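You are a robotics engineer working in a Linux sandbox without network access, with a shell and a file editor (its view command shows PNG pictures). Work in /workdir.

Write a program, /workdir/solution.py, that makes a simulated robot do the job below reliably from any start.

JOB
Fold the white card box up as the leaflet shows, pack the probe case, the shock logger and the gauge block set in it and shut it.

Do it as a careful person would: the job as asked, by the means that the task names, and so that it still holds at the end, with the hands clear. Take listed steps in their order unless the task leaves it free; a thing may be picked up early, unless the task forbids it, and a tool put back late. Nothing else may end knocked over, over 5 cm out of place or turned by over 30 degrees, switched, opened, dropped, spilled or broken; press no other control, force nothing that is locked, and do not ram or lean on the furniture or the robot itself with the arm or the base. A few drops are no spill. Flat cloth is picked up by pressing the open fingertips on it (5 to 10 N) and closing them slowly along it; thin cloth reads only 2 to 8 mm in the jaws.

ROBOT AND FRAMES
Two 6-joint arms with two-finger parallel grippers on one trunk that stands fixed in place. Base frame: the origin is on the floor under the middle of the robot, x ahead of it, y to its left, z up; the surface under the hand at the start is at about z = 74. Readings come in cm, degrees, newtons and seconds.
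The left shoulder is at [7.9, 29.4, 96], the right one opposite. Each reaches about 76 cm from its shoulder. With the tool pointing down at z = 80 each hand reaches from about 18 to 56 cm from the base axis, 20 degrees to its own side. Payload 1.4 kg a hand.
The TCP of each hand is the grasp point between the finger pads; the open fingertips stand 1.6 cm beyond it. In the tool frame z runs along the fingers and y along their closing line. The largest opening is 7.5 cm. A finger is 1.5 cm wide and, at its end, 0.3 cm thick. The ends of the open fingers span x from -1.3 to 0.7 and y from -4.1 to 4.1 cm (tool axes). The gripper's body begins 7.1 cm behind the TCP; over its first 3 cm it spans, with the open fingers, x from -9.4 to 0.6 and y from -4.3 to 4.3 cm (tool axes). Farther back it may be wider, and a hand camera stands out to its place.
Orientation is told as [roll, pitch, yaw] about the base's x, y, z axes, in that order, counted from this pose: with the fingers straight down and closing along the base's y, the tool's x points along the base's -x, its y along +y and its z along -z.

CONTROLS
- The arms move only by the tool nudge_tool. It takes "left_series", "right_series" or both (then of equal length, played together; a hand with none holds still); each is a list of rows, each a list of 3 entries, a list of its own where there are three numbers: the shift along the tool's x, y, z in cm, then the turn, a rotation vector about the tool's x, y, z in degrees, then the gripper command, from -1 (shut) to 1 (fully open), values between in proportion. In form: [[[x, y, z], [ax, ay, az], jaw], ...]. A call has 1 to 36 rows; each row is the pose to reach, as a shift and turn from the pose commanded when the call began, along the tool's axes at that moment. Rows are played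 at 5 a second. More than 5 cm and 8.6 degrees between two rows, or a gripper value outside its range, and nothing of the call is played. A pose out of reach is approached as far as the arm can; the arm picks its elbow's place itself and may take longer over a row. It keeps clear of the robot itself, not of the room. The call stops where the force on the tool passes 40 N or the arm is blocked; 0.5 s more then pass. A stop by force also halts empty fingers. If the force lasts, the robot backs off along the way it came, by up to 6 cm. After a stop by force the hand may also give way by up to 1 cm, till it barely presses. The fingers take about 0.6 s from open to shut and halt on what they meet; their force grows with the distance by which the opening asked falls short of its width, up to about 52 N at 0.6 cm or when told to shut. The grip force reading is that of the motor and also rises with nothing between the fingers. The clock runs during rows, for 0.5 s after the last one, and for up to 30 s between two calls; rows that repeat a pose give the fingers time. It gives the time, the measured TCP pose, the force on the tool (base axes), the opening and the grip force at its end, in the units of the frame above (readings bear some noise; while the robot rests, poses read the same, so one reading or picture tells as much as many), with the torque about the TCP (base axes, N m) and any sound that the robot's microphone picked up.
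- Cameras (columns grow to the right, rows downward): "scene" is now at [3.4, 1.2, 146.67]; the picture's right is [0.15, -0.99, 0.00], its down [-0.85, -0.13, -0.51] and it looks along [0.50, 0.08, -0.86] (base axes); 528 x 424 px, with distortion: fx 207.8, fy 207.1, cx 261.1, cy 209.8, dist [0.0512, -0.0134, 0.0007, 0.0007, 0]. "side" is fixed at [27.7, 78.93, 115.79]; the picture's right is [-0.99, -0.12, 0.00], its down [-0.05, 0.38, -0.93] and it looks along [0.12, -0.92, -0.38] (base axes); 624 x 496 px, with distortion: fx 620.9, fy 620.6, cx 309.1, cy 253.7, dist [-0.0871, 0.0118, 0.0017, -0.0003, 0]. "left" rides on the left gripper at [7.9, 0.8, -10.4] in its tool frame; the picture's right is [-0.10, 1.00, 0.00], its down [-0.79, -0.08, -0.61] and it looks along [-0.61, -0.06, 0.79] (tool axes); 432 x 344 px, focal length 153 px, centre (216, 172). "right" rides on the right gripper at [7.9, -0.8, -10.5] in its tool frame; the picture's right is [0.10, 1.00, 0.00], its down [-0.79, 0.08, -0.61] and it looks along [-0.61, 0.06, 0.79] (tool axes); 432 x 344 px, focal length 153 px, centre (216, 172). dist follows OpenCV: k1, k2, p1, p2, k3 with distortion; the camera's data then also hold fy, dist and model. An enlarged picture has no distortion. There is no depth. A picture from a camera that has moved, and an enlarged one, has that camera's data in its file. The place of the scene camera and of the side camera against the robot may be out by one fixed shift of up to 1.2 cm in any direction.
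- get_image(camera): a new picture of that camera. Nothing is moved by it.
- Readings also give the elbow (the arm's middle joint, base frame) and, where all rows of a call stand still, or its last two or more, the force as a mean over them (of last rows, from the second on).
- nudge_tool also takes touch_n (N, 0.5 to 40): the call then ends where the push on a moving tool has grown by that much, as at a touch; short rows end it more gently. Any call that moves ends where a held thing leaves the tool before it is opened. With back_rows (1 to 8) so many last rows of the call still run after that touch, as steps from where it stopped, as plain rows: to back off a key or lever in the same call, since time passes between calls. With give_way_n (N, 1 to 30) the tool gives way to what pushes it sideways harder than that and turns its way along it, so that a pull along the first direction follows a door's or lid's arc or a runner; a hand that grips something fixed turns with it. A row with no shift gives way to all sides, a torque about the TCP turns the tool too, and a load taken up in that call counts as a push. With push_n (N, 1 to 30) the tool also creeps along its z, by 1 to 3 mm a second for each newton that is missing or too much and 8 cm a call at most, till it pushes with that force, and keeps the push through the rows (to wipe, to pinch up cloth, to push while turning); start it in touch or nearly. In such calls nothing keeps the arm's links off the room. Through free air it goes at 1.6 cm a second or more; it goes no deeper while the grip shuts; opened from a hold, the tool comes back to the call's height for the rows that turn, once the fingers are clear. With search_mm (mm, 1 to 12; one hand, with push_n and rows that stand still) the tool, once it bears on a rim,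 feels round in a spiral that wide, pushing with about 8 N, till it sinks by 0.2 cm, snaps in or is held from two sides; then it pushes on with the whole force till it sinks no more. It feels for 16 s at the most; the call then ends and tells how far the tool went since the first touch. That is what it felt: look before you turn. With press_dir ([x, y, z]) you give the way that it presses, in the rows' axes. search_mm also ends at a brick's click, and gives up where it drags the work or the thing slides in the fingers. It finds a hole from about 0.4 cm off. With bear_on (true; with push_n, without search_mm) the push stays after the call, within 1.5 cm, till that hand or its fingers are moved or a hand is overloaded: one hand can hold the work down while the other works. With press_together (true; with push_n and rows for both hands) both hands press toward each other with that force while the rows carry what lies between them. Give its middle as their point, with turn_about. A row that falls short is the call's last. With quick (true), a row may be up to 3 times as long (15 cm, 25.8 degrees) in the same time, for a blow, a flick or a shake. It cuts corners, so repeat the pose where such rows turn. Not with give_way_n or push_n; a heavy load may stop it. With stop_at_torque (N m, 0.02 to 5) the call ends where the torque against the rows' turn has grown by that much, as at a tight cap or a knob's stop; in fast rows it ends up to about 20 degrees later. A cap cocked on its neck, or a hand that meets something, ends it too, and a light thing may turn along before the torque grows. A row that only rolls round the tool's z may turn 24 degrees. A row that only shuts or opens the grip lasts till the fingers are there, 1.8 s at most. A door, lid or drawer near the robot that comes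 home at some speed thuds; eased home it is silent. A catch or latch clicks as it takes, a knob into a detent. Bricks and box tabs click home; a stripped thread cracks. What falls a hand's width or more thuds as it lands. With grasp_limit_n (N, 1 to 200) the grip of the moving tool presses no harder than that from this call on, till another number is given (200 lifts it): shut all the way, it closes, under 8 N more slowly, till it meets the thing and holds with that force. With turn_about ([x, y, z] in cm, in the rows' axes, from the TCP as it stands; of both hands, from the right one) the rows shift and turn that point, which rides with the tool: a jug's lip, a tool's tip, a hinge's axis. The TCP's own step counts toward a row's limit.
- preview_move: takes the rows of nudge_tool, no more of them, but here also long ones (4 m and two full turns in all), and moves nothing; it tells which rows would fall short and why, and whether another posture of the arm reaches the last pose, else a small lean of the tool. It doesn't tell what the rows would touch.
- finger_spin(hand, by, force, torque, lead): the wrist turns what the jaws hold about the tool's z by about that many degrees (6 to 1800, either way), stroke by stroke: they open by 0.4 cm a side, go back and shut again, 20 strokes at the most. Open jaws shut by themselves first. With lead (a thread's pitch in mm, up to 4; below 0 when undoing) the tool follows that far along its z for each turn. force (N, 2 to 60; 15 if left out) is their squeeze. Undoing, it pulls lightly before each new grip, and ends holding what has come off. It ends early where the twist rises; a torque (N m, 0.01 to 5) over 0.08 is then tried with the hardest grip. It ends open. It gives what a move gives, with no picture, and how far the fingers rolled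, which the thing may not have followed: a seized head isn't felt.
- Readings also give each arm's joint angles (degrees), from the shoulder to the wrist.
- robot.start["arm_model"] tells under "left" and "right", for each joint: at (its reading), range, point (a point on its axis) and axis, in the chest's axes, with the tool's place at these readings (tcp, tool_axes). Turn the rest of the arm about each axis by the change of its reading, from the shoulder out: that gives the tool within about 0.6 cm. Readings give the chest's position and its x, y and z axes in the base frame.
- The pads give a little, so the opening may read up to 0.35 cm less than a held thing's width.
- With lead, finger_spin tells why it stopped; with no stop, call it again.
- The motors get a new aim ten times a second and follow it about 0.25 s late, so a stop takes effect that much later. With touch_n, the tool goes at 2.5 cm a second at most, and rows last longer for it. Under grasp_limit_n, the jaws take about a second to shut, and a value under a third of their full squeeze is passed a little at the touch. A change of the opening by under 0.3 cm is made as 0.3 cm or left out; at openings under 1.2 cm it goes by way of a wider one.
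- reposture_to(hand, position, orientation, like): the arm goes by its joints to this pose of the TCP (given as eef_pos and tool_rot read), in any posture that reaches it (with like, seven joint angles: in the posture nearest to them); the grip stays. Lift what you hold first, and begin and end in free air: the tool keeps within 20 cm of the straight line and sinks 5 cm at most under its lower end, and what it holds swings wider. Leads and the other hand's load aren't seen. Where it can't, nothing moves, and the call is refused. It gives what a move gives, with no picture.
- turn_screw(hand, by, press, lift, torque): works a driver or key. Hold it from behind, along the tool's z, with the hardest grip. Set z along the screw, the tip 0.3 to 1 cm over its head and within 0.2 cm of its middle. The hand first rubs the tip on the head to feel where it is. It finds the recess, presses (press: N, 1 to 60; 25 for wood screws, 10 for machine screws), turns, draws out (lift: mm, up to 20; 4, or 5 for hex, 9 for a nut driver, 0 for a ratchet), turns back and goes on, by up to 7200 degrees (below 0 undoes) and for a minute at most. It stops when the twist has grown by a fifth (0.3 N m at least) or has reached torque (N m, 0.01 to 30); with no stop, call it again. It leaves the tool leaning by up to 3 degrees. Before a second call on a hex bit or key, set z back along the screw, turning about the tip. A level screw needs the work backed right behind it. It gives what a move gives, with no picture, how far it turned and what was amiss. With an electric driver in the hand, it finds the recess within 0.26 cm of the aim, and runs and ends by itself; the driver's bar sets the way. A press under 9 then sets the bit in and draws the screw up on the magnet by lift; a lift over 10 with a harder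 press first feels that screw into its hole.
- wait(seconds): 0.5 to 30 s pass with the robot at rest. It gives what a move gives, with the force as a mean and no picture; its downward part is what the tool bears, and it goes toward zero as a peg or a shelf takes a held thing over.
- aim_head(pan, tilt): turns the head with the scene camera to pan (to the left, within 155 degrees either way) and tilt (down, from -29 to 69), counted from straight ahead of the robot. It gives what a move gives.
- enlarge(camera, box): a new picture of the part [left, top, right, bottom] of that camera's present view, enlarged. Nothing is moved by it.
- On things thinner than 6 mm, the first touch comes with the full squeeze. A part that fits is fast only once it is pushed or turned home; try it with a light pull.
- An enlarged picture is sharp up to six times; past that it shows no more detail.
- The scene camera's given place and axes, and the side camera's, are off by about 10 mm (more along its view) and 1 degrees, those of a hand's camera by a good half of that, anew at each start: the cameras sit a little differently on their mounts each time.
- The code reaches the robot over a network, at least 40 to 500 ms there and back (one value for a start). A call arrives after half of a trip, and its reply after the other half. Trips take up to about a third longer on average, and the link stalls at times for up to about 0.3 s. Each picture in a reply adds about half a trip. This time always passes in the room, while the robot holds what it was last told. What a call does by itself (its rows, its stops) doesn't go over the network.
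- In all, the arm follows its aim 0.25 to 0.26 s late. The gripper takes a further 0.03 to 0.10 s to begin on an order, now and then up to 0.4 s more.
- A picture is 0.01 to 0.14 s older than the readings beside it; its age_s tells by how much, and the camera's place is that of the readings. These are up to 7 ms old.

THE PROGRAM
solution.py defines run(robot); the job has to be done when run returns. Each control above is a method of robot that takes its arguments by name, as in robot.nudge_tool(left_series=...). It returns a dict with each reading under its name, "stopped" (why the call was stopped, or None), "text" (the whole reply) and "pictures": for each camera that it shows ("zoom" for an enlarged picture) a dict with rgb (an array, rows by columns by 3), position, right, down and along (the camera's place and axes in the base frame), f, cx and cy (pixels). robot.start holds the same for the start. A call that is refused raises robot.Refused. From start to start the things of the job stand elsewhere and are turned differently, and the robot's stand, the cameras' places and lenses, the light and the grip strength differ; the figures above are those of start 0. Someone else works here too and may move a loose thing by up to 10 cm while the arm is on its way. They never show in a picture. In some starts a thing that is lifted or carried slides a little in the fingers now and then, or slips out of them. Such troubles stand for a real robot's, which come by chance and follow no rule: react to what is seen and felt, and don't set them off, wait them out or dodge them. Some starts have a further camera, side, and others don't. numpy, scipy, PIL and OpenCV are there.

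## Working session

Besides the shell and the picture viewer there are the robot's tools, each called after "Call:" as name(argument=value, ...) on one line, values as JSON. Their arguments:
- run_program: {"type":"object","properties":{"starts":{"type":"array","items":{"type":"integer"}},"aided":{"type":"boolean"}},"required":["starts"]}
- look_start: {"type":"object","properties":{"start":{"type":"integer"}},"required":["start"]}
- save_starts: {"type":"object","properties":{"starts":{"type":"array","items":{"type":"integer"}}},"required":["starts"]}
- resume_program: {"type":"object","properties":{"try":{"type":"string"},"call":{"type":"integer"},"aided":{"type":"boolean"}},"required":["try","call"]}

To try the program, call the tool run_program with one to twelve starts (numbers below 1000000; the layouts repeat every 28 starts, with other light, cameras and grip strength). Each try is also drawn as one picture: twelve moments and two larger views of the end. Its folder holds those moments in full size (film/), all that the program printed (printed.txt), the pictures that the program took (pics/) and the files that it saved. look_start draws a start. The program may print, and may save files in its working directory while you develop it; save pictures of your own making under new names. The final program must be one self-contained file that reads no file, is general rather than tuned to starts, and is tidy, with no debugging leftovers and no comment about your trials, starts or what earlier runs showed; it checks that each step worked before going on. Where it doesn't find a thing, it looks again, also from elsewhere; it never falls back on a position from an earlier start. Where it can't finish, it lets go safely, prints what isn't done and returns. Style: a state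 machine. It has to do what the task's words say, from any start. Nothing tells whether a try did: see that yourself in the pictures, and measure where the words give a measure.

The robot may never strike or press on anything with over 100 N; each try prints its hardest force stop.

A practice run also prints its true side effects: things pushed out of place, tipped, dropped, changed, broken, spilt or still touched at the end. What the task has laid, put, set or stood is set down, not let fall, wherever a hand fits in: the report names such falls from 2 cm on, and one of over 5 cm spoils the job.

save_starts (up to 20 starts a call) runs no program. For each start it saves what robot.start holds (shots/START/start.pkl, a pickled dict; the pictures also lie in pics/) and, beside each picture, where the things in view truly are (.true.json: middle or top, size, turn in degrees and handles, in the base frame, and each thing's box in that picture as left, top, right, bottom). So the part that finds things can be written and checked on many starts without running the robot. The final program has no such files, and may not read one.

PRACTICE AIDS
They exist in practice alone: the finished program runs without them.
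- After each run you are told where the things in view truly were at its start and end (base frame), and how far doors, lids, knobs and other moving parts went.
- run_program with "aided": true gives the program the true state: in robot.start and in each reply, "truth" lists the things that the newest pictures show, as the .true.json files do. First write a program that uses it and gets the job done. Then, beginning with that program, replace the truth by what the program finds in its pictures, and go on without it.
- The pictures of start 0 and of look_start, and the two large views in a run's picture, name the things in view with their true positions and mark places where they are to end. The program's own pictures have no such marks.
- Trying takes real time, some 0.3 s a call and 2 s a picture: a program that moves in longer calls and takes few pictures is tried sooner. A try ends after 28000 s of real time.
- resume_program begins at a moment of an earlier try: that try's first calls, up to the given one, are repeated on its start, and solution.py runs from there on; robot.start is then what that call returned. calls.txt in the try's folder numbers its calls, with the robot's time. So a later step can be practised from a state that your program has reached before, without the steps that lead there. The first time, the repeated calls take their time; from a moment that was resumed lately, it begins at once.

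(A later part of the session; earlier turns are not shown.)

```bash
cd /workdir; cat src/c_vision.py
```

```text
# ---------------------------------------------------------------- pictures

class View:
    """One pinhole picture. `card` is high on white card and near zero on wood and cut edges."""

    def __init__(self, picture):
        self.rgb = np.asarray(picture["rgb"]).astype(np.float32)
        self.f, self.centre = picture["f"], vec(picture["cx"], picture["cy"]) - 0.5
        u, _, v = np.linalg.svd(np.array([picture["right"], picture["down"], picture["along"]]).T)
        self.reported = rigid(u @ v, picture["position"])
        smooth = cv2.GaussianBlur(self.rgb, (0, 0), 0.5)
        self.light = smooth.mean(axis=2)
        self.card = smooth[..., 2] - 0.4 * smooth[..., 0]
        self.usable = np.zeros(self.light.shape, np.uint8)
        self.usable[3:-3, 3:-3] = 1
        self.panels = list(PANELS)

    def project(self, camera, points):
        """Pixels and depths of points given in the frame that `camera` is given in."""
        local = (np.asarray(points, float) - camera[:3, 3]) @ camera[:3, :3]
        depth = np.maximum(local[..., 2], 1e-3)
        return self.centre + self.f * local[..., :2] / depth[..., None], local[..., 2]

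    def rays(self, camera, pixels):
        flat = (np.asarray(pixels, float) - self.centre) / self.f
        return np.concatenate([flat, np.ones(flat.shape[:-1] + (1,))], axis=-1) @ camera[:3, :3].T

    def hide(self, camera, hull):
        """Mark the picture of a convex body as unusable."""
        pixels, depth = self.project(camera, hull)
        if np.all(depth > 0.5):
            outline = cv2.convexHull(np.clip(pixels, -4000, 4000).round().astype(np.int32))
            cv2.fillConvexPoly(self.usable, outline, 0)
            cv2.polylines(self.usable, [outline], True, 0, 5)

    @staticmethod
    def sample(image, pixels):
        pixels = pixels.astype(np.float32)
        return cv2.remap(image, pixels[..., 0], pixels[..., 1], cv2.INTER_LINEAR, borderValue=0)


def hand_hulls(opening):
    """Convex bodies (tool frame) that cover the fingers and the gripper's body."""
    hulls = [np.array([(x, y, z) for x, z in ((-0.5, -5.6), (-9.6, -4.2), (-9.6, -9), (-1.5, -9))
                       for y in (-6.5, 6.5)])]
    for s in (1, -1):
        sections = ((0.7, 1.7, 0.35), (-0.6, 1.7, 0.35), (0.7, -5.6, 2.5), (-9.4, -4.2, 1.0), (-6, -5.6, 2.5))
        hulls.append(np.array([(x, s * (opening / 2 + t), z) for x, z, thick in sections for t in (0, thick)]))
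    return hulls


class Edges:
    """The card's outlines as one picture should show them, matched across each edge."""

    STEP = 2 / 3
    HALF = 6
    SAMPLES = edge_samples(0.55)

    def __init__(self, view, camera, angles, reach, only):
        chosen = np.isin(self.SAMPLES[0], only)
        names, points, ways = (a[chosen] for a in self.SAMPLES)
        poses = panel_poses(angles)
        for name in set(names):
            own, pose = names == name, poses[name]
            points[own, 2] = CARD * (apply(inverse(pose), camera[:3, 3])[2] > CARD / 2)
            points[own], ways[own] = apply(pose, points[own]), ways[own] @ pose[:3, :3].T
        pixels, depth = view.project(camera, points)
        along = view.project(camera, points + 0.1 * ways)[0] - pixels
        length = np.linalg.norm(along, axis=1)
        normals = np.c_[along[:, 1], -along[:, 0]] / np.maximum(length, 1e-9)[:, None]
        across = self.STEP * np.arange(-self.HALF, self.HALF + 1)
        strips = pixels[:, None] + across[:, None] * normals[:, None]
        keep = np.flatnonzero((depth > 2) & (length > 0.12) & view.sample(view.usable, strips).all(axis=1))
        met, white = cast(poses, camera[:3, 3], view.rays(camera, strips[keep]).reshape(-1, 3))
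        met, white = met.reshape(-1, len(across)), white.reshape(-1, len(across))
        middle = slice(self.HALF - 1, self.HALF + 2)
        seen = (met[:, self.HALF] > depth[keep] - 0.5) & (white[:, middle].std(axis=1) > 0)
        seen &= np.isfinite(white).all(axis=1)
        keep, pattern = keep[seen], white[seen].astype(np.float32)
        self.names, self.points, self.pixels = names[keep], points[keep], pixels[keep]
        self.normals, self.depth = normals[keep], depth[keep]
        self.weights = np.minimum(1.0, length[keep] * 4)
        self.reach = int(reach / self.STEP)
        self.scores = np.zeros((len(keep), 2 * self.reach + 1), np.float32)
        if len(keep):
            self.polarity = pattern[:, :3].mean(axis=1) - pattern[:, -3:].mean(axis=1)
            self.match(view, cv2.GaussianBlur(pattern, (7, 1), 1.2, borderType=cv2.BORDER_REPLICATE))

    def match(self, view, pattern):
        """Score from 0 to 1 of each edge point for each shift along its normal."""
        across = self.STEP * np.arange(-self.HALF - self.reach, self.HALF + self.reach + 1)
        strips = self.pixels[:, None] + across[:, None] * self.normals[:, None]

        def windows(image):
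            return np.lib.stride_tricks.sliding_window_view(view.sample(image, strips), pattern.shape[1], axis=1)

        card = windows(view.card)
        pattern = pattern - pattern.mean(axis=1, keepdims=True)
        size = np.linalg.norm(pattern, axis=1, keepdims=True)
        response = np.einsum("nsk,nk->ns", card, pattern / size)
        likeness = response / (card.std(axis=2) * np.sqrt(pattern.shape[1]) + 2.0)
        contrast = response / size / (windows(view.light).max(axis=2) + 10.0)
        self.response = response
        self.scores = (np.clip(likeness, 0, 1) ** 2 * np.clip((contrast - 0.04) / 0.1, 0, 1)
                       * windows(view.usable).all(axis=2))

    def best(self, spread):
        """The likeliest shift (pixels) of each point within about `spread`, and its score."""
        shifts = self.STEP * np.arange(-self.reach, self.reach + 1)
        rows = np.arange(len(self.scores))
        k = np.clip((self.scores * np.exp(-0.5 * (shifts / spread) ** 2)).argmax(axis=1), 2, len(shifts) - 3)
        k += np.argmax([self.response[rows, k + d] for d in (-1, 0, 1)], axis=0) - 1
        a, b, c = (self.response[rows, k + d] for d in (-1, 0, 1))
        fine = np.clip(0.5 * (c - a) / np.maximum(2 * b - a - c, 1e-6), -1, 1)
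        return shifts[k] + self.STEP * fine, self.scores[rows, k]

    def agreement(self):
        """Score of each point where the model has it."""
        return self.scores[:, self.reach - 1:self.reach + 2].max(axis=1)


class Estimate:
    """Kalman estimate of the box's place, its crease angles and the errors of arms and head camera."""

    BOX = np.arange(3)
    ANGLE = {name: 3 + i for i, name in enumerate(HINGES)}
    ERROR = {"left": np.arange(17, 23), "right": np.arange(23, 29), "scene": np.arange(29, 35)}
    BLOOM = 35
    JOINT_ERROR = vec(0.7, 1.0, 1.0, 2.5, 2.5, 2.5)

    def __init__(self, table):
        self.table = table
        self.mean = np.zeros(36)
        self.cov = np.diag(np.r_[[20.0] * 3, [0.3] * 14, self.JOINT_ERROR, self.JOINT_ERROR,
                                 [1.0] * 3, [1.0] * 3, 0.3] ** 2)
        self.slack = np.zeros(3)
        self.random = np.random.default_rng(0)

    def box(self, mean=None):
        x, y, yaw = (self.mean if mean is None else mean)[self.BOX]
        return planar(x, y, self.table, yaw)

    def angles(self, mean=None):
        return {name: (self.mean if mean is None else mean)[i] for name, i in self.ANGLE.items()}

    def loosen(self, indices, spread):
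        self.cov[indices, indices] += np.square(spread)

    def expect(self, name, angle, spread):
        i = self.ANGLE[name]
        self.mean[i], self.cov[i, :], self.cov[:, i] = angle, 0, 0
        self.cov[i, i] = spread ** 2

    def edges(self, view, mean, reach, only=None):
        camera = view.locate(mean[self.ERROR[view.source]])[0]
        return Edges(view, inverse(self.box(mean)) @ camera, self.angles(mean), reach, only or view.panels)

    def jacobian(self, view, mean, edges):
        """Pixels that each edge point moves along its normal for a unit of each unknown."""
        camera, twists = view.locate(mean[self.ERROR[view.source]])
        box, degree = self.box(mean), np.pi / 180
        points = apply(box, edges.points)
        flat = (edges.pixels - view.centre) / view.f
        pull = np.c_[edges.normals, -np.sum(edges.normals * flat, axis=1)] @ camera[:3, :3].T
        pull *= (view.f / edges.depth)[:, None]
        wrench = np.c_[pull, np.cross(points, pull)]
        jac = np.zeros((len(points), len(mean)))
        jac[:, :2] = pull[:, :2]
        jac[:, 2] = wrench @ twist(box[:3, 3], UP) * degree
        poses = panel_poses(self.angles(mean))
        for name, i in self.ANGLE.items():
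            point, axis = crease(name)
            pose = box @ poses[name]
            rides = np.isin(edges.names, riders(name))
            jac[rides, i] = wrench[rides] @ twist(apply(pose, point), pose[:3, :3] @ axis) * degree
        jac[:, self.ERROR[view.source]] = -wrench @ twists.T
        jac[:, self.BLOOM] = edges.polarity
        return jac

    def search(self, view, mean, cov, reach=24):
        """Coarse fit: draw states from the prior and keep narrowing on those that score best."""
        edges = self.edges(view, mean, reach)
        if len(edges.names) < 20:
            return mean
        values, vectors = np.linalg.eigh(cov)
        root = vectors * np.sqrt(np.maximum(values, 0))
        jac = self.jacobian(view, mean, edges) @ root / edges.STEP
        _, strength, ways = np.linalg.svd(jac, full_matrices=False)
        ways = ways[strength > 0.7 * np.sqrt(len(jac))]
        if not len(ways):
            return mean
        jac, rows = (jac @ ways.T).astype(np.float32), np.arange(len(jac))
        centre, shape = np.zeros(len(ways)), np.eye(len(ways))
        for blur in (5.0, 4.0, 3.0, 2.0, 1.5):
            scores = cv2.GaussianBlur(edges.scores, (31, 1), blur, borderType=cv2.BORDER_CONSTANT)
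            scores[:, [0, -1]] = 0
            draws = centre + self.random.standard_normal((800, len(ways))) @ shape.T
            index = np.clip(draws.astype(np.float32) @ jac.T + edges.reach + 0.5, 0, 2 * edges.reach)
            total = scores[rows, index.astype(int)] @ edges.weights - 0.25 * np.sum(draws ** 2, axis=1)
            elite = draws[np.argsort(-total)[:30]]
            centre = elite.mean(axis=0)
            shape = np.linalg.cholesky(0.9 * np.cov(elite.T).reshape(shape.shape) + 0.1 * shape @ shape.T)
        return mean + root @ ways.T @ centre

    def refine(self, view, mean, prior, cov, spreads=(6.0, 3.0, 1.5, 1.0)):
        """Robust least squares from `mean` on. Gives the state, its covariance and the last edges."""
        information = np.linalg.inv(cov)
        for spread in spreads:
            edges = self.edges(view, mean, 2 * spread + 2)
            if len(edges.names) < 20:
                return prior, cov, edges
            jac = self.jacobian(view, mean, edges)
            shifts, scores = edges.best(spread * 1.5)
            step = np.zeros(len(mean))
            for _ in range(5):
                weights = 0.5 * edges.weights * scores / (1 + ((shifts - jac @ step) / (0.6 * spread)) ** 2) ** 2
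                normal = information + jac.T @ (weights[:, None] * jac)
                step = np.linalg.solve(normal, jac.T @ (weights * shifts) + information @ (prior - mean))
            mean = mean + step
        return mean, np.linalg.inv(normal), edges

    def scan(self, view, mean, name, low, high):
        """The angle of one crease, between two bounds, at which its panels match the picture best."""
        trial, best = mean.copy(), (-np.inf, mean[self.ANGLE[name]])
        for angle in np.arange(low, high + 0.1, 3.0):
            trial[self.ANGLE[name]] = angle
            edges = self.edges(view, trial, 2, riders(name))
            best = max(best, (np.sum(edges.weights * (edges.agreement() - 0.3)), angle))
        return best[1]

    def widened(self, factor):
        cov = self.cov.copy()
        cov[self.BOX, self.BOX] += (factor * self.slack) ** 2
        return cov

    def place(self, view):
        """Fit the view's panels; where the box may have slid, try other places until one fits."""
        around = [(np.cos(a), np.sin(a)) for a in np.arange(8) * np.pi / 4]
        offsets = [(0, 0)] + [(r * x, r * y) for r in (2.5, 5.0) for x, y in around if self.slack[0] > 0.4]
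        best = (-np.inf, 0.0, self.mean)
        for offset in offsets:
            mean = self.mean.copy()
            mean[:2] += self.slack[:2] * offset
            mean, _, edges = self.refine(view, self.search(view, mean, self.widened(1)), self.mean, self.widened(3))
            share, amount = merit(edges)
            if share * amount > best[0]:
                best = (share * amount, share, mean)
            if best[1] > 0.8 and best[0] > 50:
                break
        return best[2]

    def update(self, view, unknown):
        """Take in a picture, if the blank can be fitted to it. Gives the merit of the fit."""
        view.panels = [name for name in PANELS if not set(lineage(name)) & set(unknown)]
        mean = self.place(view)
        for name, bounds in unknown.items():
            mean[self.ANGLE[name]] = self.scan(view, mean, name, *bounds)
            self.expect(name, mean[self.ANGLE[name]], 6.0)
        view.panels = list(PANELS)
        mean, cov, edges = self.refine(view, mean, self.mean, self.widened(3), (1.5, 1.0))
        share, amount = merit(edges)
        if share > 0.5:
            self.mean, self.cov, self.slack = mean, cov, np.zeros(3)
        return share, amount


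def twist(point, axis):
    """Motion of a unit turn (one radian) about an axis through a point."""
    return np.r_[np.cross(point, axis), axis]


def merit(edges):
    """Share of the expected edges that the picture bears out, and their amount."""
    found = np.sum(edges.weights * (edges.agreement() > 0.35))
    return found / (np.sum(edges.weights) + 5.0), found


def finger_apex(opening, s):
    """The corner of a fingertip (tool frame) that stands out in the hand's own camera."""
    return vec(0.5, s * (opening / 2 + 0.12), 1.6)


def find_apex(view, mount, opening, s):
    """Pixel of the end of one dark finger against a lighter ground, or None."""
    apex = finger_apex(opening, s)
    (guess, behind), depth = view.project(mount, [apex, apex + vec(-0.5, s * 0.12, -1.0)])
    forward = unit(guess - behind)
    scale = view.f / depth[0]
    a, b = np.meshgrid(np.arange(-1.3, 1.3, 0.02), np.arange(-1.6, 1.4, 0.02))
    pixels = guess + scale * (b[..., None] * forward + a[..., None] * vec(forward[1], -forward[0]))
    patch = view.sample(view.light, pixels)
    dark, ground = np.percentile(patch[:25], 10), np.percentile(patch[-50:], 30)
    if ground < 1.6 * dark + 10:
        return None
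    _, labels = cv2.connectedComponents((patch < (dark + ground) / 2 + 3).astype(np.uint8))
    sizes = np.bincount(labels[:10].ravel(), minlength=2)
    rows, columns = np.nonzero(labels == 1 + sizes[1:].argmax())
    if len(rows) < 300 or rows.max() > len(patch) - 5:
        return None
    end = rows >= rows.max() - 6
    return pixels[rows.max(), int(round(columns[end].mean()))]


def mount_shift(sightings):
    """Shift of a hand camera in the tool frame that brings the fingertips to where they are seen."""
    rows, sides = [], []
    for view, mount, apex, pixel in sightings:
        ray = unit(view.rays(mount, pixel))
        rows.append(np.eye(3) - np.outer(ray, ray))
        sides.append(rows[-1] @ (apex - mount[:3, 3]))
    rows, sides = np.vstack(rows + [0.05 * np.eye(3)]), np.concatenate(sides + [np.zeros(3)])
    shift = np.linalg.lstsq(rows, sides, rcond=None)[0]
    return shift, np.abs(rows @ shift - sides)[:-3].max()
```

```bash
cd /workdir; cat src/d_rig.py
```

```text
# ---------------------------------------------------------------- the robot

HANDS = ("left", "right")
OTHER = {"left": "right", "right": "left"}
TABLE = 74.0
OPEN = 7.5
TIP = vec(0, 0, 1.6)
WRIST_HULL = np.array([(x, y, z) for x in (-8, 0) for y in (-4, 4) for z in (-9, -24)])
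GIVE = vec(0.75, 0.75, 0.72, 4.0, 4.0, 4.0)  # degrees that each soft joint yields to 1 N m


class Trouble(Exception):
    """A step did not work."""


class Arm:
    """What is known of one arm: its kinematics, its last command and its camera's mount."""

    def __init__(self, name, start):
        self.name = name
        chest = rigid(np.array(start["chest axes"]).T, start["chest position"])
        self.chain = Chain(start["arm_model"][name], chest)
        self.mount_shift = np.zeros(3)
        self.note(start)
        self.command, self.asked = self.pose, self.opening
        self.seen_at = self.q

    def note(self, reply):
        self.pose = from_reading(reply[self.name + "_eef_pos"], reply[self.name + "_tool_rot"])
        rough = np.array(reply[self.name + "_joint angles"])[Chain.JOINTS]
        self.q = self.chain.solve(self.pose, rough, limited=False)[0]
        self.opening = reply[self.name + "_gripper_width"]
        self.grip = reply[self.name + "_finger_force"]
        self.force = np.array(reply.get(self.name + "_mean force", reply[self.name + "_wrist_force"]))


class Rig:
    """Moves the hands in the box's frame and keeps the estimate up to date from their cameras."""

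    def __init__(self, robot):
        self.robot = robot
        self.arms = {hand: Arm(hand, robot.start) for hand in HANDS}
        self.estimate = Estimate(TABLE)

    def note(self, reply):
        if "left_eef_pos" in reply:
            for arm in self.arms.values():
                arm.note(reply)
        return reply

    def box(self):
        return self.estimate.box()

    def angle(self, name):
        return self.estimate.angles()[name]

    def error(self, hand):
        return self.estimate.mean[Estimate.ERROR[hand]]

    def tool(self, hand):
        """True pose of a tool in the base frame."""
        arm = self.arms[hand]
        return arm.chain.forward(arm.q + self.error(hand))[0]

    def local(self, hand):
        return inverse(self.box()) @ self.tool(hand)

    # -- seeing

    def hand_view(self, hand, picture):
        arm, view = self.arms[hand], View(picture)
        view.source = hand
        view.mount = rigid(None, arm.mount_shift) @ inverse(arm.pose) @ view.reported
        for hull in hand_hulls(arm.opening):
            view.hide(view.mount, hull)
        q = arm.q

        def locate(error):
            tool, points, axes = arm.chain.forward(q + error)
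            return tool @ view.mount, np.radians([twist(p, a) for p, a in zip(points, axes)])

        view.locate = locate
        return view

    def picture(self, hand):
        return self.hand_view(hand, self.note(self.robot.get_image(camera=hand))["pictures"][hand])

    def calibrate(self, hand):
        """Find where a hand's camera sits from the fingertips in its own picture."""
        arm, sightings = self.arms[hand], []
        view = self.hand_view(hand, self.robot.enlarge(camera=hand, box=[136, 96, 296, 224])["pictures"]["zoom"])
        for s in (1, -1):
            pixel = find_apex(view, view.mount, arm.opening, s)
            if pixel is None:
                return False
            sightings.append((view, view.mount, finger_apex(arm.opening, s), pixel))
        shift, misfit = mount_shift(sightings)
        arm.mount_shift = arm.mount_shift + shift
        return misfit < 0.08

    def look(self, hand, unknown=None):
        """Fit the blank to a new picture. `unknown` gives bounds for creases that may be anywhere."""
        estimate, arm = self.estimate, self.arms[hand]
        view = self.picture(hand)
        other = self.arms[OTHER[hand]]
        for hull in hand_hulls(other.opening) + [WRIST_HULL]:
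            view.hide(self.tool(hand) @ view.mount, apply(self.tool(other.name), hull))
        travel = np.abs(arm.q - arm.seen_at).max()
        estimate.loosen(Estimate.ERROR[hand], Estimate.JOINT_ERROR * min(0.3, 0.08 + travel / 200))
        arm.seen_at = arm.q
        return estimate.update(view, unknown or {})

    def disturb(self, shift, turn):
        """The box may have slid by about so much."""
        self.estimate.slack = np.hypot(self.estimate.slack, [shift, shift, turn])

    # -- moving

    def order(self, hand, pose, force=None, point=TIP):
        """The pose to command for a true pose (base frame) at which `point` pushes with `force`."""
        arm = self.arms[hand]
        q, miss = arm.chain.solve(pose, arm.q, limited=False)
        if miss > 0.5:
            raise Trouble("the %s hand cannot reach %s" % (hand, pose[:3, 3].round()))
        _, points, axes = arm.chain.forward(q)
        if force is not None:
            q = q + GIVE * (np.cross(axes, apply(pose, point) - points) @ force) / 100
        return arm.chain.forward(q - self.error(hand))[0]

    def play(self, rows, carrying=False, **options):
        """Play rows of (commanded pose, opening) for one or both hands. True if all were reached.

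        Card that slips from between the fingers stops a call and with it the other hand's push;
        unless something is being carried, both are taken up again."""
        for _ in range(12):
            count = max(len(series) for series in rows.values())
            rows = {hand: series + series[-1:] * (count - len(series)) for hand, series in rows.items()}
            arguments = {}
            for hand, series in rows.items():
                back = inverse(self.arms[hand].command)
                arguments[hand + "_series"] = [
                    [(back @ pose)[:3, 3].tolist(), rotvec((back @ pose)[:3, :3]).tolist(),
                     float(np.clip(2 * opening / OPEN - 1, -1, 1))] for pose, opening in series[:36]]
            reply = self.note(self.robot.nudge_tool(**arguments, **options))
            halt = re.search(r"stopped in row (\d+)", reply["text"])
            done = int(halt.group(1)) if halt else min(count, 36)
            for hand, series in rows.items():
                self.arms[hand].command, self.arms[hand].asked = series[min(done, count) - 1]
            wanted = {hand: [(arm.command, arm.asked)] for hand, arm in self.arms.items()}
            fell_short = [hand for hand in HANDS if hand + " hand out of reach" in reply["text"]]
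            for hand in HANDS if reply["stopped"] else fell_short:
                self.arms[hand].command = self.arms[hand].pose
            if fell_short or reply["stopped"] and (carrying or "left the tool" not in reply["text"]):
                return False
            if reply["stopped"]:
                rows = {hand: self.rows(hand, wanted[hand] + rows.get(hand, [])[done:], 4.0) for hand in HANDS}
            elif done < count:
                rows = {hand: series[done:] for hand, series in rows.items()}
            else:
                return True
        return False

    def rows(self, hand, waypoints, step):
        """Short rows along straight lines through (commanded pose, opening) waypoints."""
        arm, series = self.arms[hand], []
        last, width = arm.command, arm.asked
        for pose, opening in waypoints:
            opening = width if opening is None else opening
            distance, angle = gap(last, pose)
            count = int(max(1, np.ceil(distance / step), np.ceil(angle / min(8.0, 4 * step))))
            series += [(blend(last, pose, k / count), width + (opening - width) * k / count)
                       for k in range(1, count + 1)]
            last, width = pose, opening
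        return series

    def move(self, hand, stops, step=3.0, **options):
        """Move through stops of (true pose in the box frame, opening[, force, point that pushes])."""
        return self.move_both({hand: stops}, step, **options)

    def move_both(self, stops, step=3.0, **options):
        box, rows = self.box(), {}
        for hand, series in stops.items():
            waypoints = [(self.order(hand, box @ pose, *([box[:3, :3] @ load[0], *load[1:]] if load else [])), opening)
                         for pose, opening, *load in series]
            rows[hand] = self.rows(hand, waypoints, step)
        return self.play(rows, **options)

    def work(self, hand, stops, limit, push=(0, 0, 0), tolerance=0.3, step=0.8):
        """Bring a point of the tool to each stop (pose, opening, point) against what resists it.

        The push that makes up for the arm's give is carried on from stop to stop. Gives the last
        push and miss."""
        arm, push = self.arms[hand], np.array(push, float)
        for pose, opening, point in stops:
            for _ in range(4):
                self.move(hand, [(pose, opening, push, point)], step)
                tool, points, axes = arm.chain.forward(arm.q)
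                miss = apply(pose, point) - apply(self.local(hand), point)
                if np.linalg.norm(miss) < tolerance:
                    break
                levers = np.cross(axes, apply(tool, point) - points) @ self.box()[:3, :3]
                more = push + np.linalg.solve(levers.T @ (np.radians(GIVE)[:, None] * levers) / 100, miss)
                more *= min(1.0, limit / np.linalg.norm(more))
                DBG('work', 'miss %s push %s' % (miss.round(1), push.round(1)))
                if np.linalg.norm(more - push) < 0.5:
                    break
                push = more
        return push, np.linalg.norm(miss)

    def trim(self, hand):
        """In free air the arm rests close to its command: take that for the command."""
        arm = self.arms[hand]
        lag = arm.chain.solve(arm.command, arm.q, limited=False)[0] - arm.q
        arm.command = arm.chain.forward(arm.q + np.clip(lag, -0.2, 0.2))[0]

    def reaches(self, hand, poses, margin=4.0):
        """Whether an arm can take these poses (box frame) with its joints off their ends."""
        chain, q = self.arms[hand].chain, self.arms[hand].q
        for pose in poses:
            q, miss = chain.solve(self.box() @ pose, q)
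            if miss > 0.2 or np.abs(q[:, None] - chain.limits).min() < margin:
                return False
        return True


def aim(tip, z, x, point=TIP):
    """Tool pose with `point` at `tip`, the fingers along z and the camera toward x."""
    z = unit(z)
    x = unit(np.asarray(x, float) - z * (z @ x))
    turn = np.array([x, np.cross(z, x), z]).T
    return rigid(turn, np.asarray(tip, float) - turn @ point)
```

```bash
cd /workdir; cat src/e_fold.py src/f_lid.py; cat dev/x.py dev/build.sh
```

```text
# ---------------------------------------------------------------- raising a flap that lies flat

class Straddle:
    """One fingertip pins the card inside a crease while the other works on the flap beyond it."""

    def __init__(self, rig, hand, name, along, width, camera_side, pitch=0.0, room=5.2):
        self.rig, self.hand, self.name, self.width, self.room = rig, hand, name, width, room
        self.out = vec(*PANELS[name][2], 0)
        self.across = np.asarray(camera_side, float)
        self.origin = crease(name)[0] * (1, 1, 0) + along * np.abs(self.across)
        self.outer = np.sign(np.cross(-UP, self.across) @ self.out)
        self.pitch, self.press = pitch, 18.0

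    def pose(self, inset, height, roll, opening):
        tip = self.origin - inset * self.out + (height + 0.2 * sind(max(roll, 0)) + 0.55 * sind(abs(self.pitch))) * UP
        down = sind(roll) * self.out - cosd(roll) * UP
        return aim(tip, cosd(self.pitch) * down - sind(self.pitch) * self.across, self.across,
                   vec(0, -self.outer * opening / 2, 1.6))

    def pinned(self, inset, roll, opening, jaw, share=0.0):
        """A stop that presses the inner tip down; `share` of the load goes to the outer one."""
        point = vec(0, self.outer * opening * (share - 0.5), 1.6)
        return self.pose(inset, CARD, roll, opening), jaw, -self.press * UP, point

    def inset(self):
        tip = vec(0, -self.outer * self.rig.arms[self.hand].opening / 2, 1.6)
        return (self.origin - apply(self.rig.local(self.hand), tip)) @ self.out

    def angle(self):
        """How steeply the flap stands, from its crease to its edge."""
        poses = panel_poses(self.rig.estimate.angles())
        last = "inner" if self.name == "top" else self.name
        edge = apply(inverse(poses[PANELS[self.name][0]]) @ poses[last],
                     self.origin + self.width * self.out + CARD / 2 * UP) - self.origin
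        return max(np.degrees(np.arctan2(edge[2] - CARD / 2, edge @ self.out)), 0.0)

    def hover(self, bounds=None):
        self.rig.move(self.hand, [(self.pose(min(6.0, self.room), 7.5, 0, OPEN), OPEN)], grasp_limit_n=200)
        if bounds and self.name == "top":
            self.rig.estimate.expect("inner", self.rig.angle("inner"), 12.0)
        self.rig.look(self.hand, bounds and {self.name: bounds})

    def approach(self, inset, height, roll):
        self.rig.move(self.hand, [(self.pose(inset, height + lift, roll, OPEN), OPEN) for lift in (2.0, 0.0)], 2.0)
        self.rig.trim(self.hand)
        self.rig.look(self.hand)

    def stroke(self, least=0.0):
        """Straddle the flap, squeeze it and roll about the inner tip, once."""
        rig, hand, arm = self.rig, self.hand, self.rig.arms[self.hand]
        angle = self.angle()
        flat = angle < 4
        reach = self.width * cosd(angle)
        inset = min(4.4, self.room, OPEN - reach - (0.7 if flat else 1.1))
        start = -2.3 if angle < 20 else 0.0
        end, squeeze = (25.0, 18.0) if flat else (38.0, 11.0)
        self.approach(inset, 0.8 + self.width * sind(angle), start)
        down = self.pinned(inset, start, OPEN, OPEN, 0.25 * flat)
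        rig.move(hand, [(self.pose(inset, CARD, start, OPEN), OPEN), down], 0.8)
        inset = self.inset()
        span = inset + reach
        first = least and least + 0.7
        stops = [(down[0], first, *down[2:]), self.pinned(inset, start, first or span, first, 0.25 * flat)]
        for roll in np.linspace(start, end, int((end - start) / 7.5) + 2)[1:]:
            jaw = np.interp(roll, (start, end), (first, least))
            stops.append(self.pinned(inset, roll, jaw or span - 1.5 * (roll / 38) ** 2, jaw))
        whole = rig.move(hand, stops + stops[-1:], 3.0, grasp_limit_n=squeeze)
        DBG(self, 'held')
        if whole and not least and angle > 18 and arm.opening > 1:
            inset = self.inset()
            rig.move(hand, [self.pinned(inset, end, opening, 0) for opening in (3.5, 2.5) + (1.5,) * 5],
                     3.0, grasp_limit_n=30)
            DBG(self, 'pinched')
        inset, opening = self.inset(), arm.opening
        rig.move(hand, [(self.pose(inset, 0.6, end, opening), opening)] * 2
                 + [(self.pose(inset, 0.9, end, OPEN), OPEN)] * 3
                 + [(self.pose(inset + 1.5, 5.0, end * 0.7, OPEN), OPEN)], 3.0)
        rig.disturb(1.0, 3.0)

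    def overbend(self, crush=((137, 8, 35), (140, 13, 30), (143, 17, 27), (148, 21, 25)), dwell=0):
        """Push a flap that stands steeply over and press it hard, so that it springs back to upright."""
        rig, hand = self.rig, self.hand
        radius, first = self.width - 1.0, self.angle()

        def pushing(angle, force=0.0, slant=0.0, off=0.0):
            roll = np.interp(angle, (80, 125), (0, 6))
            reach, height = (radius * vec(cosd(angle), sind(angle)) + (off + CARD / 2) * vec(sind(angle), -cosd(angle))
                             - OPEN * vec(cosd(roll), sind(roll)))
            return (self.pose(-reach, height + CARD / 2 - 0.2 * sind(roll), roll, OPEN), OPEN,
                    -force * (cosd(slant) * UP + sind(slant) * self.out), vec(0, self.outer * OPEN / 2, 1.6))

        start = pushing(first, off=1.2)[0]
        rig.move(hand, [(raised(start, 4), OPEN), (raised(start, 2), OPEN)], 2.0, grasp_limit_n=200)
        rig.trim(hand)
        rig.look(hand)
        rig.move(hand, [(start, OPEN)] + [pushing(angle, 3 * (angle - first) / (135 - first), 180 - angle)
                                          for angle in np.linspace(first, 135, 6)], 0.7)
        DBG(self, '135')
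        for stop in crush:
            rig.move(hand, [pushing(*stop)] * 2, 0.6)
            DBG(self, 'crushed')
        if dwell:
            rig.robot.wait(seconds=dwell)
        rig.move(hand, [pushing(135), pushing(120), pushing(100), pushing(80), (raised(pushing(70)[0], 4), OPEN)], 1.0)
        rig.disturb(0.5, 1.5)

    def curl(self, final, dwell):
        """Fold a flap that stands steeply far over toward the pinning finger, and let it set there."""
        rig, hand = self.rig, self.hand
        first, self.press = self.angle(), 14.0
        inset = min(4.2, OPEN - self.width * max(cosd(first), 0) - 1.2)
        self.approach(inset, 0.8 + self.width, 0)
        rig.move(hand, [(self.pose(inset, CARD, 0, OPEN), OPEN), self.pinned(inset, 0, OPEN, OPEN),
                        self.pinned(inset, 20, OPEN, OPEN)], 0.8, grasp_limit_n=200)
        inset, stops = self.inset(), []
        for angle in np.linspace(first, final, 10):
            roll = np.interp(angle, (55, 90, 125), (20, 32, 40))
            opening = min(OPEN, inset * cosd(roll) + self.width * cosd(angle - roll) + CARD / 2)
            stops.append(self.pinned(inset, roll, opening, opening))
        for k in (0, 3, 6):
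            rig.move(hand, stops[k:k + 3] if k < 6 else stops[k:] + stops[-1:], 1.0)
            DBG(self, 'curled')
        rig.robot.wait(seconds=dwell)
        rig.move(hand, stops[::-2] + [self.pinned(inset, 15, OPEN, OPEN), (self.pose(inset, 0.9, 5, OPEN), OPEN),
                                      (self.pose(inset, 6.0, 0, OPEN), OPEN)], 2.0)
        rig.disturb(0.5, 1.5)

    def fold(self, goal, least=0.0):
        self.hover()
        for _ in range(9):
            if self.angle() >= goal:
                return
            self.stroke(least)
            self.hover((0, 111))
        raise Trouble("the %s does not rise" % self.name)


# ---------------------------------------------------------------- two hands

def leaning(tip, azimuth, lean, camera, point=TIP):
    """Tool pose whose body leans toward `azimuth`, with its camera toward the azimuth `camera`."""
    turn = rot(vec(-sind(azimuth), cosd(azimuth), 0), lean)
    return aim(tip, turn @ -UP, turn @ vec(cosd(camera), sind(camera), 0), point)


def raised(pose, height):
    return rigid(None, height * UP) @ pose


def bearing(rig, hand, point):
    """Azimuth (box frame) and distance from a point of the box to an arm's base."""
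    way = apply(inverse(rig.box()), rig.arms[hand].chain.points[0]) - point
    return np.degrees(np.arctan2(way[1], way[0])), np.hypot(way[0], way[1])


def drag(rig, hand, goal):
    """Slide the blank to a pose on the table with both fingertips pressed on its floor."""
    for _ in range(4):
        shift, turn = gap(rig.box(), goal)
        if shift < 1.2 and turn < 3:
            return
        camera = bearing(rig, hand, np.zeros(3))[0]
        spot = leaning(vec(0, 0, CARD), camera, 0, camera)
        rig.move(hand, [(raised(spot, 7), OPEN), (raised(spot, 2), OPEN)], grasp_limit_n=200)
        rig.trim(hand)
        rig.look(hand)
        step = inverse(rig.box()) @ goal
        pull = 4 * unit(step[:3, 3] + 1e-6) * min(1.0, shift / 2)
        stops = [(blend(np.eye(4), step, share) @ spot, OPEN, pull - 12 * UP) for share in (0.25, 0.5, 0.75, 1)]
        rig.move(hand, [(spot, OPEN), (spot, OPEN, -12 * UP)] + stops
                 + [(step @ spot, OPEN, -4 * UP), (raised(step @ spot, 1), OPEN), (raised(step @ spot, 7), OPEN)], 1.2)
        rig.estimate.mean[Estimate.BOX] = goal[0, 3], goal[1, 3], np.degrees(np.arctan2(goal[1, 0], goal[0, 0]))
        rig.disturb(1.5, 5)
        rig.look(hand)


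def hold(rig, hand, pose, force=12.0, opening=6.0):
    """Press both fingertips on the card."""
    rig.move(hand, [(raised(pose, 7), opening), (raised(pose, 1.5), opening)], grasp_limit_n=200)
    rig.trim(hand)
    rig.look(hand)
    rig.move(hand, [(pose, opening), (pose, opening, -force * UP)], 0.8)


def heading(azimuth):
    return vec(cosd(azimuth), sind(azimuth), 0)


def table(rows, key):
    """The rest of a table's row for this value of its first column."""
    rows = np.array(rows, float)
    return [np.interp(key, rows[:, 0], column) for column in rows.T[1:]]


def blade_contact(turn, direction, dip):
    """The point of the shut fingers, from their tip, that leads in a direction, up to a height above it."""
    t = np.linspace(0, 4, 17)
    edges = [np.c_[x, s * y, -t] for x, y in ((0.6 + 0 * t, 0.27 + 0.155 * t), (-0.55 - 0.93 * t, 0.3 + 0 * t))
             for s in (1, -1)]
    points = np.vstack(edges) @ turn.T
    points = points[points[:, 2] <= dip]
    lead = points @ direction
    weights = np.exp((lead - lead.max()) / 0.15)
    middle = weights @ points / weights.sum()
    return middle + direction * (lead.max() - middle @ direction)


# For each ear: its angle, the camera's azimuth and the tool's lean (slopes in x and y).
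EAR_ATTITUDES = {
    "front ear+": ((0, -12, 0.55, 0.25), (35, -35, 0.6, 0.0), (85, 5, 0.95, 0.05), (115, 20, 0.8, 0.0),
                   (155, 25, 0.45, -0.15)),
    "front ear-": ((0, 18, 0.85, 0.0), (40, 45, 0.8, 0.35), (90, 0, 0.95, 0.1), (115, -20, 0.85, 0.2),
                   (155, -25, 0.55, 0.35)),
    "back ear+": ((0, 15, -0.05, 0.25), (45, 45, -0.2, 0.2), (90, 88, -0.3, 0.0), (120, 80, -0.3, -0.12),
                  (155, 70, -0.25, -0.15)),
    "back ear-": ((0, 170, -0.3, -0.2), (45, 135, -0.4, 0.05), (90, 90, -0.3, 0.2), (120, 60, -0.2, 0.25),
                  (155, 30, -0.1, 0.28)),
}


def fold_ear(rig, hand, name, final=150.0, dwell=10):
    """Sweep an ear of a standing side inward with the tip of the shut fingers, and let it set well past square."""
    end, side = np.sign(PANELS[name][1][0]), 1 if name.endswith("+") else -1

    def pose(angle, clearance=0.0):
        ear = panel_poses({**rig.estimate.angles(), name: angle})[name]
        camera, *lean = table(EAR_ATTITUDES[name], angle)
        attitude = aim(np.zeros(3), -vec(*lean, 1), heading(camera))
        spot = apply(ear, vec(end * (EAR_X + 4.5), side * (FLOOR_Y + 1.15), -clearance))
        return rigid(None, spot - blade_contact(attitude[:3, :3], ear[:3, 2], 1.2) * (1, 1, 0)) @ attitude

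    first = rig.angle(name)
    rig.move(hand, [(raised(pose(first, 1.2), 6), 0), (raised(pose(first, 1.2), 4), 0)], grasp_limit_n=200)
    rig.trim(hand)
    rig.look(hand)
    sweep = [(pose(angle), 0) for angle in np.arange(final, first, -12)[::-1]]
    rig.move(hand, [(pose(first, 1.2), 0)] + sweep[:4], 1.2)
    DBG(None, name)
    rig.move(hand, sweep[4:] + [(pose(final, -0.4), 0)], 1.2)
    rig.robot.wait(seconds=dwell)
    DBG(None, name)
    rig.move(hand, [(pose(angle), 0) for angle in (125, 105, 90, 78)] + [(raised(pose(75), 7), 0)], 1.5)
    rig.disturb(0.3, 1)
    rig.look(hand, {name: (-15, 111)})


def across_front(spot, lean, pitch, point, along=2.5):
    """Tool pose that closes across the front wall, with `point` at a spot (x, z) of its section."""
    turn = rot((0, 1, 0), lean) @ rot((-1, 0, 0), pitch)
    return aim(vec(spot[0], along, spot[1]), turn @ -UP, turn @ vec(0, 1, 0), point)


def hook_spot(rig, front, top, inner, radius, off=0.0):
    """Place (x, z) on the inner wall's outer face, and the way that a push there goes."""
    pose = panel_poses({**rig.estimate.angles(), "front": front, "top": top, "inner": inner})["inner"]
    return apply(pose, vec(INNER_X + radius, 0, -off))[[0, 2]], pose[:3, 2]


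def lift_front(rig, hand):
    """Push the front wall up by its raised inner wall, and bend that level."""
    def stop(spot, push=np.zeros(3)):
        return across_front(spot, 45, 20, TIP), 0, push

    rig.move(hand, [stop((20.5, 8)), stop((20, 3.5))], grasp_limit_n=200)
    rig.trim(hand)
    rig.look(hand)
    rig.move(hand, [stop((19, 1.3)), stop((16.8, 1.3), vec(-1, 0, 0.7)), stop((15.4, 2.6), vec(-1.5, 0, 1))], 0.8)
    DBG(None, 'under')
    for front, top, inner, force in ((25, 8, 45, 2), (45, 10, 48, 2), (65, 12, 50, 2), (85, 14, 52, 2.5), (94, 20, 58, 3.5), (94, 28, 64, 4)):
        spot, way = hook_spot(rig, front, top, inner, 3.2, 0.25)
        rig.move(hand, [stop(spot, force * way)], 0.8)
        DBG(None, 'F%d h%d' % (front, top + inner))
    rig.move(hand, [stop((6.5, 8)), stop((10, 8.5)), stop((14, 9))], 1.5)
    rig.disturb(0.5, 1)
    rig.look(hand, {"front": (30, 80)})


def roll_front(rig, hand, plan, radius=3.0):
    """Roll the inner wall over the ears with one fingertip, backed by the other."""
    def rolling(front, top, inner, lean, off, press, backing):
        spot, way = hook_spot(rig, front, top, inner, radius)
        outward = vec(sind(front), -cosd(front))
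        depth = (vec(FLOOR_X, CARD / 2) - spot) @ outward + CARD / 2 + off
        opening = max(depth / (vec(cosd(lean), -sind(lean)) @ outward), 0.8)
        tip = vec(0, -opening / 2, 1.6)
        return across_front(spot, lean, 20, tip), opening, press * way - vec(backing, 0, 0), tip

    start = across_front(hook_spot(rig, *(rig.angle(name) for name in ("front", "top", "inner")), radius - 0.4)[0], 45, 20, vec(0, -2, 1.6))
    rig.move(hand, [(rigid(None, (3, 0, 2)) @ start, 4.0), (rigid(None, (2, 0, 0)) @ start, 4.0)], grasp_limit_n=200)
    rig.trim(hand)
    rig.look(hand)
    rig.move(hand, [(start, 4.0)], 0.8)
    for a in plan:
        stop = rolling(*a)
        rig.move(hand, [stop] * 2, 0.6)
        DBG(None, 'F%d h%d' % (a[0], a[1] + a[2]))
    SAVE('rolled', stop)
    rig.move(hand, [(stop[0], 0, -8 * UP)] * 3)
    DBG(None, 'shut')
    SAVE('shut', stop)
    rig.move(hand, [(stop[0], OPEN)] * 4 + [(raised(stop[0], 7), OPEN)], 1.5)
    DBG(None, 'free')


def grip_front(rig, hand, along):
    """Take the finished front wall between the fingers."""
    above, low = (across_front((7.8, height), 0, 25, TIP, along) for height in (7.0, 2.0))
    rig.move(hand, [(raised(above, 3), 4.5), (above, 4.5)], grasp_limit_n=200)
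    rig.trim(hand)
    rig.look(hand)
    rig.move(hand, [(low, 4.5)] * 2 + [(low, 0)] * 3 + [(low, 0, -6 * UP)], 1.5)
    rig.disturb(0.4, 2)


def let_go(rig, hand, opening=4.5, height=8):
    pose = rig.local(hand)
    rig.move(hand, [(pose, opening)] * 3 + [(raised(pose, height), opening)], 2.0, grasp_limit_n=200)


# ---------------------------------------------------------------- the lid

def on_lid(rig, back, lid, radius, off=0.0):
    """A spot on the middle line of the lid's outer face, and the way that a push there goes."""
    pose = panel_poses({**rig.estimate.angles(), "back": back, "lid": lid})["lid"]
    return apply(pose, vec(LID_X - radius, 0, -off)), pose[:3, 2]


def lift_lid(rig, hand):
    """Take the standing flap and lift the lid by it, far enough to get a finger under it afterwards."""
    def holding(back, lid, clear=0.0):
        flap = panel_poses({**rig.estimate.angles(), "back": back, "lid": lid})["flap"]
        return aim(apply(flap, vec(FLAP_X - 1.8 - clear, 3.0, CARD / 2)), flap[:3, 0], vec(0, 1, 0))

    rig.move(hand, [(holding(0, 0, 7), 4), (holding(0, 0, 4), 4)], grasp_limit_n=200)
    rig.trim(hand)
    rig.look(hand)
    rig.move(hand, [(holding(0, 0), 4)] * 2 + [(holding(0, 0), 0)] * 3, 1.5, grasp_limit_n=20)
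    rig.move(hand, [(holding(back, lid), 0, UP) for back, lid in ((8, 5), (18, 6), (28, 6), (38, 6))], 1.5)
    DBG(None, 'lifted')
    rig.move(hand, [(holding(28, 4), 0), (holding(18, 0), 0)], 1.5)
    rig.move(hand, [(holding(18, 0), 4)] * 3 + [(holding(18, 0, 6), 4)], 2.0, grasp_limit_n=200)
    rig.disturb(0.3, 1)
    rig.look(hand, {"back": (0, 45)})


def behind(spot, lean):
    return leaning(spot + vec(0, 3, 0), 147, lean, 57)


def raise_back(rig, hand):
    """Push the lid up from behind until the back wall stands against its ears."""
    first = rig.angle("back")
    start = on_lid(rig, first, 0, 13)[0] * (1, 0, 0) + 1.5 * UP
    rig.move(hand, [(behind(start + vec(-4, 0, 14), 20), 0), (behind(start + vec(-7, 0, 6), 55), 0)])
    rig.trim(hand)
    rig.look(hand)
    rig.move(hand, [(behind(start + vec(-5, 0, 1), 55), 0), (behind(start, 55), 0)], 1.5)
    DBG(None, 'under')
    for back in np.linspace(first + 10, 92, 6):
        spot, way = on_lid(rig, back, 6, 13, 0.3)
        rig.move(hand, [(behind(spot, 55), 0, way)], 1.5)
        DBG(None, 'B%d' % back)
    rig.move(hand, [(behind(on_lid(rig, 92, 18, 13, 0.3)[0], 55), 0, way)], 1.5)
    rig.robot.wait(seconds=8)
    DBG(None, 'B up')
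    rig.move(hand, [(behind(on_lid(rig, back, 0, 13, 0.3)[0], 55), 0) for back in (80, 65, 50, 38)], 2.0)


def shoehorn(lean, depth, lift=0.0):
    """Stop at which the fingers straddle the front wall, the inner one lying on its top as a ramp."""
    opening = (1.1 + sind(lean)) / cosd(lean) + 0.3
    tip = vec(7.2, 5.25 + lift) - depth * vec(sind(lean), cosd(lean))
    return across_front(tip, lean, 20, vec(0, -opening / 2, 1.6), 0.5), opening


def shut_lid(rig, hand, holder):
    def pushing(back, lid, force):
        spot, way = on_lid(rig, back, lid, 11, 0.3)
        return behind(spot - vec(0, 1.5, 0), np.interp(lid, (0, 90), (55, 35))), 0, force * way

    rig.move(holder, [(shoehorn(45, 1.0, lift)[0], 4.0) for lift in (7, 3)], grasp_limit_n=200)
    rig.trim(holder)
    rig.look(holder)
    rig.move(holder, [(shoehorn(45, 1.0)[0], 4.0)] + [shoehorn(45, 1.0)] * 2, 1.0)
    DBG(None, 'horn')
    rig.move(hand, [pushing(*stop) for stop in ((55, 0, 1), (70, 4, 1), (90, 10, 1), (90, 30, 1), (90, 45, 1), (90, 55, 1), (90, 63, 1))], 1.5)
    DBG(None, 'L63')
    SAVE('ajar')
    rig.move(holder, [shoehorn(lean, 1.0) for lean in (35, 25)], 1.0)
    DBG(None, 'steep')
    for lid, force in ((68, 2), (73, 3), (78, 3), (81, 3)):
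        rig.move(hand, [pushing(90, lid, force)], 0.7)
        DBG(None, 'L%d' % lid)
    rig.move(holder, [(shoehorn(lean, depth)[0], 3.0) for lean, depth in ((25, 1.0), (35, 0.3), (40, -1.0), (45, -5.0))], 0.7)
    DBG(None, 'out')
    for lid, force in ((86, 3), (90, 4), (90, 8)):
        rig.move(hand, [pushing(90, lid, force)], 0.7)
        DBG(None, 'L%d' % lid)
    rig.robot.wait(seconds=4)
    pose = pushing(90, 90, 0)[0]
    rig.move(hand, [(raised(pose, lift), 0) for lift in (0, 2, 10)], 1.0)
    DBG(None, 'free')


# ---------------------------------------------------------------- the goods

def pack(rig, hand, centre, azimuth, width, place):
    """Carry one thing from the tray to a place (x, y) on the box's floor."""
    take = inverse(rig.box()) @ leaning(vec(centre[0], centre[1], TABLE + 0.9), azimuth, 20, azimuth)
    put = leaning(vec(place[0], place[1], CARD + 0.55), 0, 20, 0)
    rig.move(hand, [(raised(take, 11), width + 2.4), (raised(take, 4), width + 2.4)], grasp_limit_n=200)
    rig.trim(hand)
    rig.move(hand, [(take, width + 2.4)] * 2 + [(take, 0)] * 3, 1.5, grasp_limit_n=30)
    DBG(None, 'taken')
    rig.move(hand, [(raised(take, 9), 0), (raised(put, 9), 0), (raised(put, 6), 0)], 2.5, carrying=True)
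    rig.trim(hand)
    rig.look(hand)
    DBG(None, 'over')
    rig.move(hand, [(put, 0), (put, 0, -2 * UP)], 1.0, carrying=True)
    rig.move(hand, [(put, width + 0.7)] * 3 + [(raised(put, 9), width + 0.7)], 1.5, grasp_limit_n=200)
    DBG(None, 'put')


# ---- experiment helpers
import pickle, base64, zlib
np.set_printoptions(precision=2,suppress=True,linewidth=200)
LOG=open('log.txt','w')
def say(*a): print(*a,file=LOG); LOG.flush()
SHORT={'right side':'side+','left side':'side-','right front ear':'front ear+','left front ear':'front ear-','right back ear':'back ear+','left back ear':'back ear-','front wall':'front','wall top':'top','inner wall':'inner','back wall':'back','lid':'lid','lid flap':'flap','right lid wing':'wing+','left lid wing':'wing-'}
ABB={'side+':'s+','side-':'s-','front ear+':'fe+','front ear-':'fe-','back ear+':'be+','back ear-':'be-','front':'F','top':'T','inner':'I','back':'B','lid':'L','flap':'fl','wing+':'w+','wing-':'w-'}
class Spy:
    def __init__(s,robot): s.rb=robot; s.start=robot.start; s.Refused=robot.Refused; s.T={}; s.t=0; s.n=0; s.fresh=set(); s.see(robot.start); s.pics={}
    def see(s,r):
        if r.get('truth'): s.fresh=set()
        for t in r.get('truth') or []:
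            n=t['name'].replace('white card box ',''); s.T[SHORT.get(n,n)]=t; s.fresh.add(SHORT.get(n,n))
        s.t=r.get('t',s.t)
    def __getattr__(s,n):
        def f(**k):
            r=getattr(s.rb,n)(**k); s.n+=1; s.see(r); s.pics.update(r.get('pictures') or {})
            m=[l for l in r.get('text','').split('\n') if not l.startswith(('t:','left_','right_','chest','head pan','taken','stops so far','left joints allow','right joints allow','truth')) and 'times; it has' not in l and 'as much as was asked' not in l and l.strip()]
            if m: say('   >>',' / '.join(m)[:200])
            return r
        return f
def ang(g,names=None):
    T=g.robot.T; A=g.estimate.angles(); x,y,yaw=g.estimate.mean[:3]
    if 'white card box' not in T: return 'box %.1f %.1f y%d | '%(x,y,yaw)+' '.join('%s=%d'%(ABB[n],round(A[n])) for n in (names or HINGES) if abs(A[n])>1.5)
    b=T['white card box']
    return 'box %.1f %.1f y%d t%d (%+.1f %+.1f %+d)| '%(*b['centre'][:2],b['yaw']%360-90,b['tilt'],x-b['centre'][0],y-b['centre'][1],round(wrap(yaw-b['yaw']+90)))+' '.join('%s=%d%s%s'%(ABB[n],round(T[n]['now']),'' if n in g.robot.fresh else '?','(%d)'%round(A[n]) if abs(A[n]-T[n]['now'])>3 else '') for n in (names or HINGES) if n in T and (abs(T[n]['now'])>2.5 or abs(A[n])>3))
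def zoom(g,P,size=9,cam='side'):
    rb=g.robot
    if cam not in rb.pics: rb.get_image(camera=cam)
    v=View(rb.pics[cam]); c,d=v.project(v.reported,apply(g.box(),P)); w=size*v.f/d; H,W=v.light.shape
    rb.enlarge(camera=cam,box=[int(max(0,c[0]-w)),int(max(0,c[1]-w*.8)),int(min(W,c[0]+w)),int(min(H,c[1]+w*.8))])
def from_truth(g,box=True):
    T=g.robot.T; b=T['white card box']; E=g.estimate
    if box: E.mean[:3]=b['centre'][0],b['centre'][1],b['yaw']%360-90; E.cov[:3,:]=0; E.cov[:,:3]=0; E.cov[:3,:3]=np.diag([.01,.01,.2])
    for n in HINGES:
        if n in g.robot.fresh: E.expect(n,T[n]['now'],0.5)
_look=Rig.look
def look(g,hand,*a,**k):
    r=_look(g,hand,*a,**k); say('%d #%d look %s m%.2f/%d'%(g.robot.t,g.robot.n,hand[0],*r),ang(g)); return r
Rig.look=look
def tbox(g):
    b=g.robot.T.get('white card box')
    return planar(*b['centre'][:2],74,b['yaw']-90) if b else g.box()
def hand(g,h):
    a=g.arms[h]; L=inverse(tbox(g))@g.tool(h); return '%s tips %s %s w%.1f g%.0f F%s'%(h[0],*(np.round(apply(L,vec(0,k*a.opening/2,1.6)),1) for k in (1,-1)),a.opening,a.grip,np.round(a.force@g.box()[:3,:3]).astype(int))
def peek(g,tag,P=None,size=9,hands=HANDS,cam='side'):
    if P is not None: zoom(g,P,size,cam)
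    else: g.robot.get_image(camera=cam)
    say('%d #%d %s'%(g.robot.t,g.robot.n,tag),*(hand(g,h) for h in hands),ang(g).split('|')[1])
def save(g,tag,extra=None):
    d=dict(arms={h:{k:v for k,v in a.__dict__.items() if k!='chain'} for h,a in g.arms.items()},slack=g.estimate.slack,mean=g.estimate.mean,cov=g.estimate.cov,start=g.robot.start0,n=g.robot.n,T=g.robot.T,extra=extra)
    open('ck_%s.b64'%tag,'wb').write(base64.b64encode(zlib.compress(pickle.dumps(d)))); say('== checkpoint',tag,'call',g.robot.n)
def begin(robot):
    rb=Spy(robot); rb.extra=None
    if CK:
        d=pickle.loads(zlib.decompress(base64.b64decode(CK))); rb.start=d['start']; rb.start0=d['start']; g=Rig(rb); rb.n=d['n']; rb.T=d['T']; rb.extra=d.get('extra')
        for h,a in g.arms.items(): a.__dict__.update(d['arms'][h])
        g.estimate.mean,g.estimate.cov=d['mean'],d['cov']; g.estimate.slack=d['slack']; return g
    rb.start0={k:v for k,v in robot.start.items() if k not in('pictures','truth','text')}
    return Rig(rb)
def DBG(*a): pass
CHEAT=False
def look(g,hand,*a,**k):
    r=_look(g,hand,*a,**k); say('%d #%d look %s m%.2f/%d'%(g.robot.t,g.robot.n,hand[0],*r),ang(g))
    if CHEAT: from_truth(g,False)
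    return r
Rig.look=look
def allcheat(g):
    for n in HINGES:
        if n in g.robot.T: g.estimate.expect(n,g.robot.T[n]['now'],1.0)
def SAVE(t): pass
MV=open('moves.txt','w')
_play=Rig.play
def play(g,rows,**o):
    q0={h:g.arms[h].q.copy() for h in rows}; r=_play(g,rows,**o)
    for h,series in rows.items():
        a=g.arms[h]; qs=[a.chain.solve(p,a.q,limited=False)[0] for p,_ in series[-4:]]
        print(h,int(r),len(series),*np.round(np.r_[q0[h],qs[0],qs[-1],a.q,a.force],3),file=MV); MV.flush()
    return r
Rig.play=play
def park(g,h):
    L=g.local(h); g.move(h,[(raised(L,max(0,12-L[2,3])),None)])
    g.move(h,[(inverse(g.box())@aim([26,30 if h=='left' else -30,95],-UP,[-1,0,0]),OPEN)])
#!/bin/bash
# usage: build.sh [run_number tag]
cd /workdir
cat src/[a-x]_*.py dev/x.py /tmp/e.py > solution.py
if [ -n "$1" ]; then R=$(ls -d runs/$1* | head -1); echo "CK='$(cat $R/ck_$2.b64)'" >> solution.py; echo $R $(grep "== checkpoint $2 " $R/log.txt); else echo "CK=None" >> solution.py; fi
python3 -m py_compile solution.py
```

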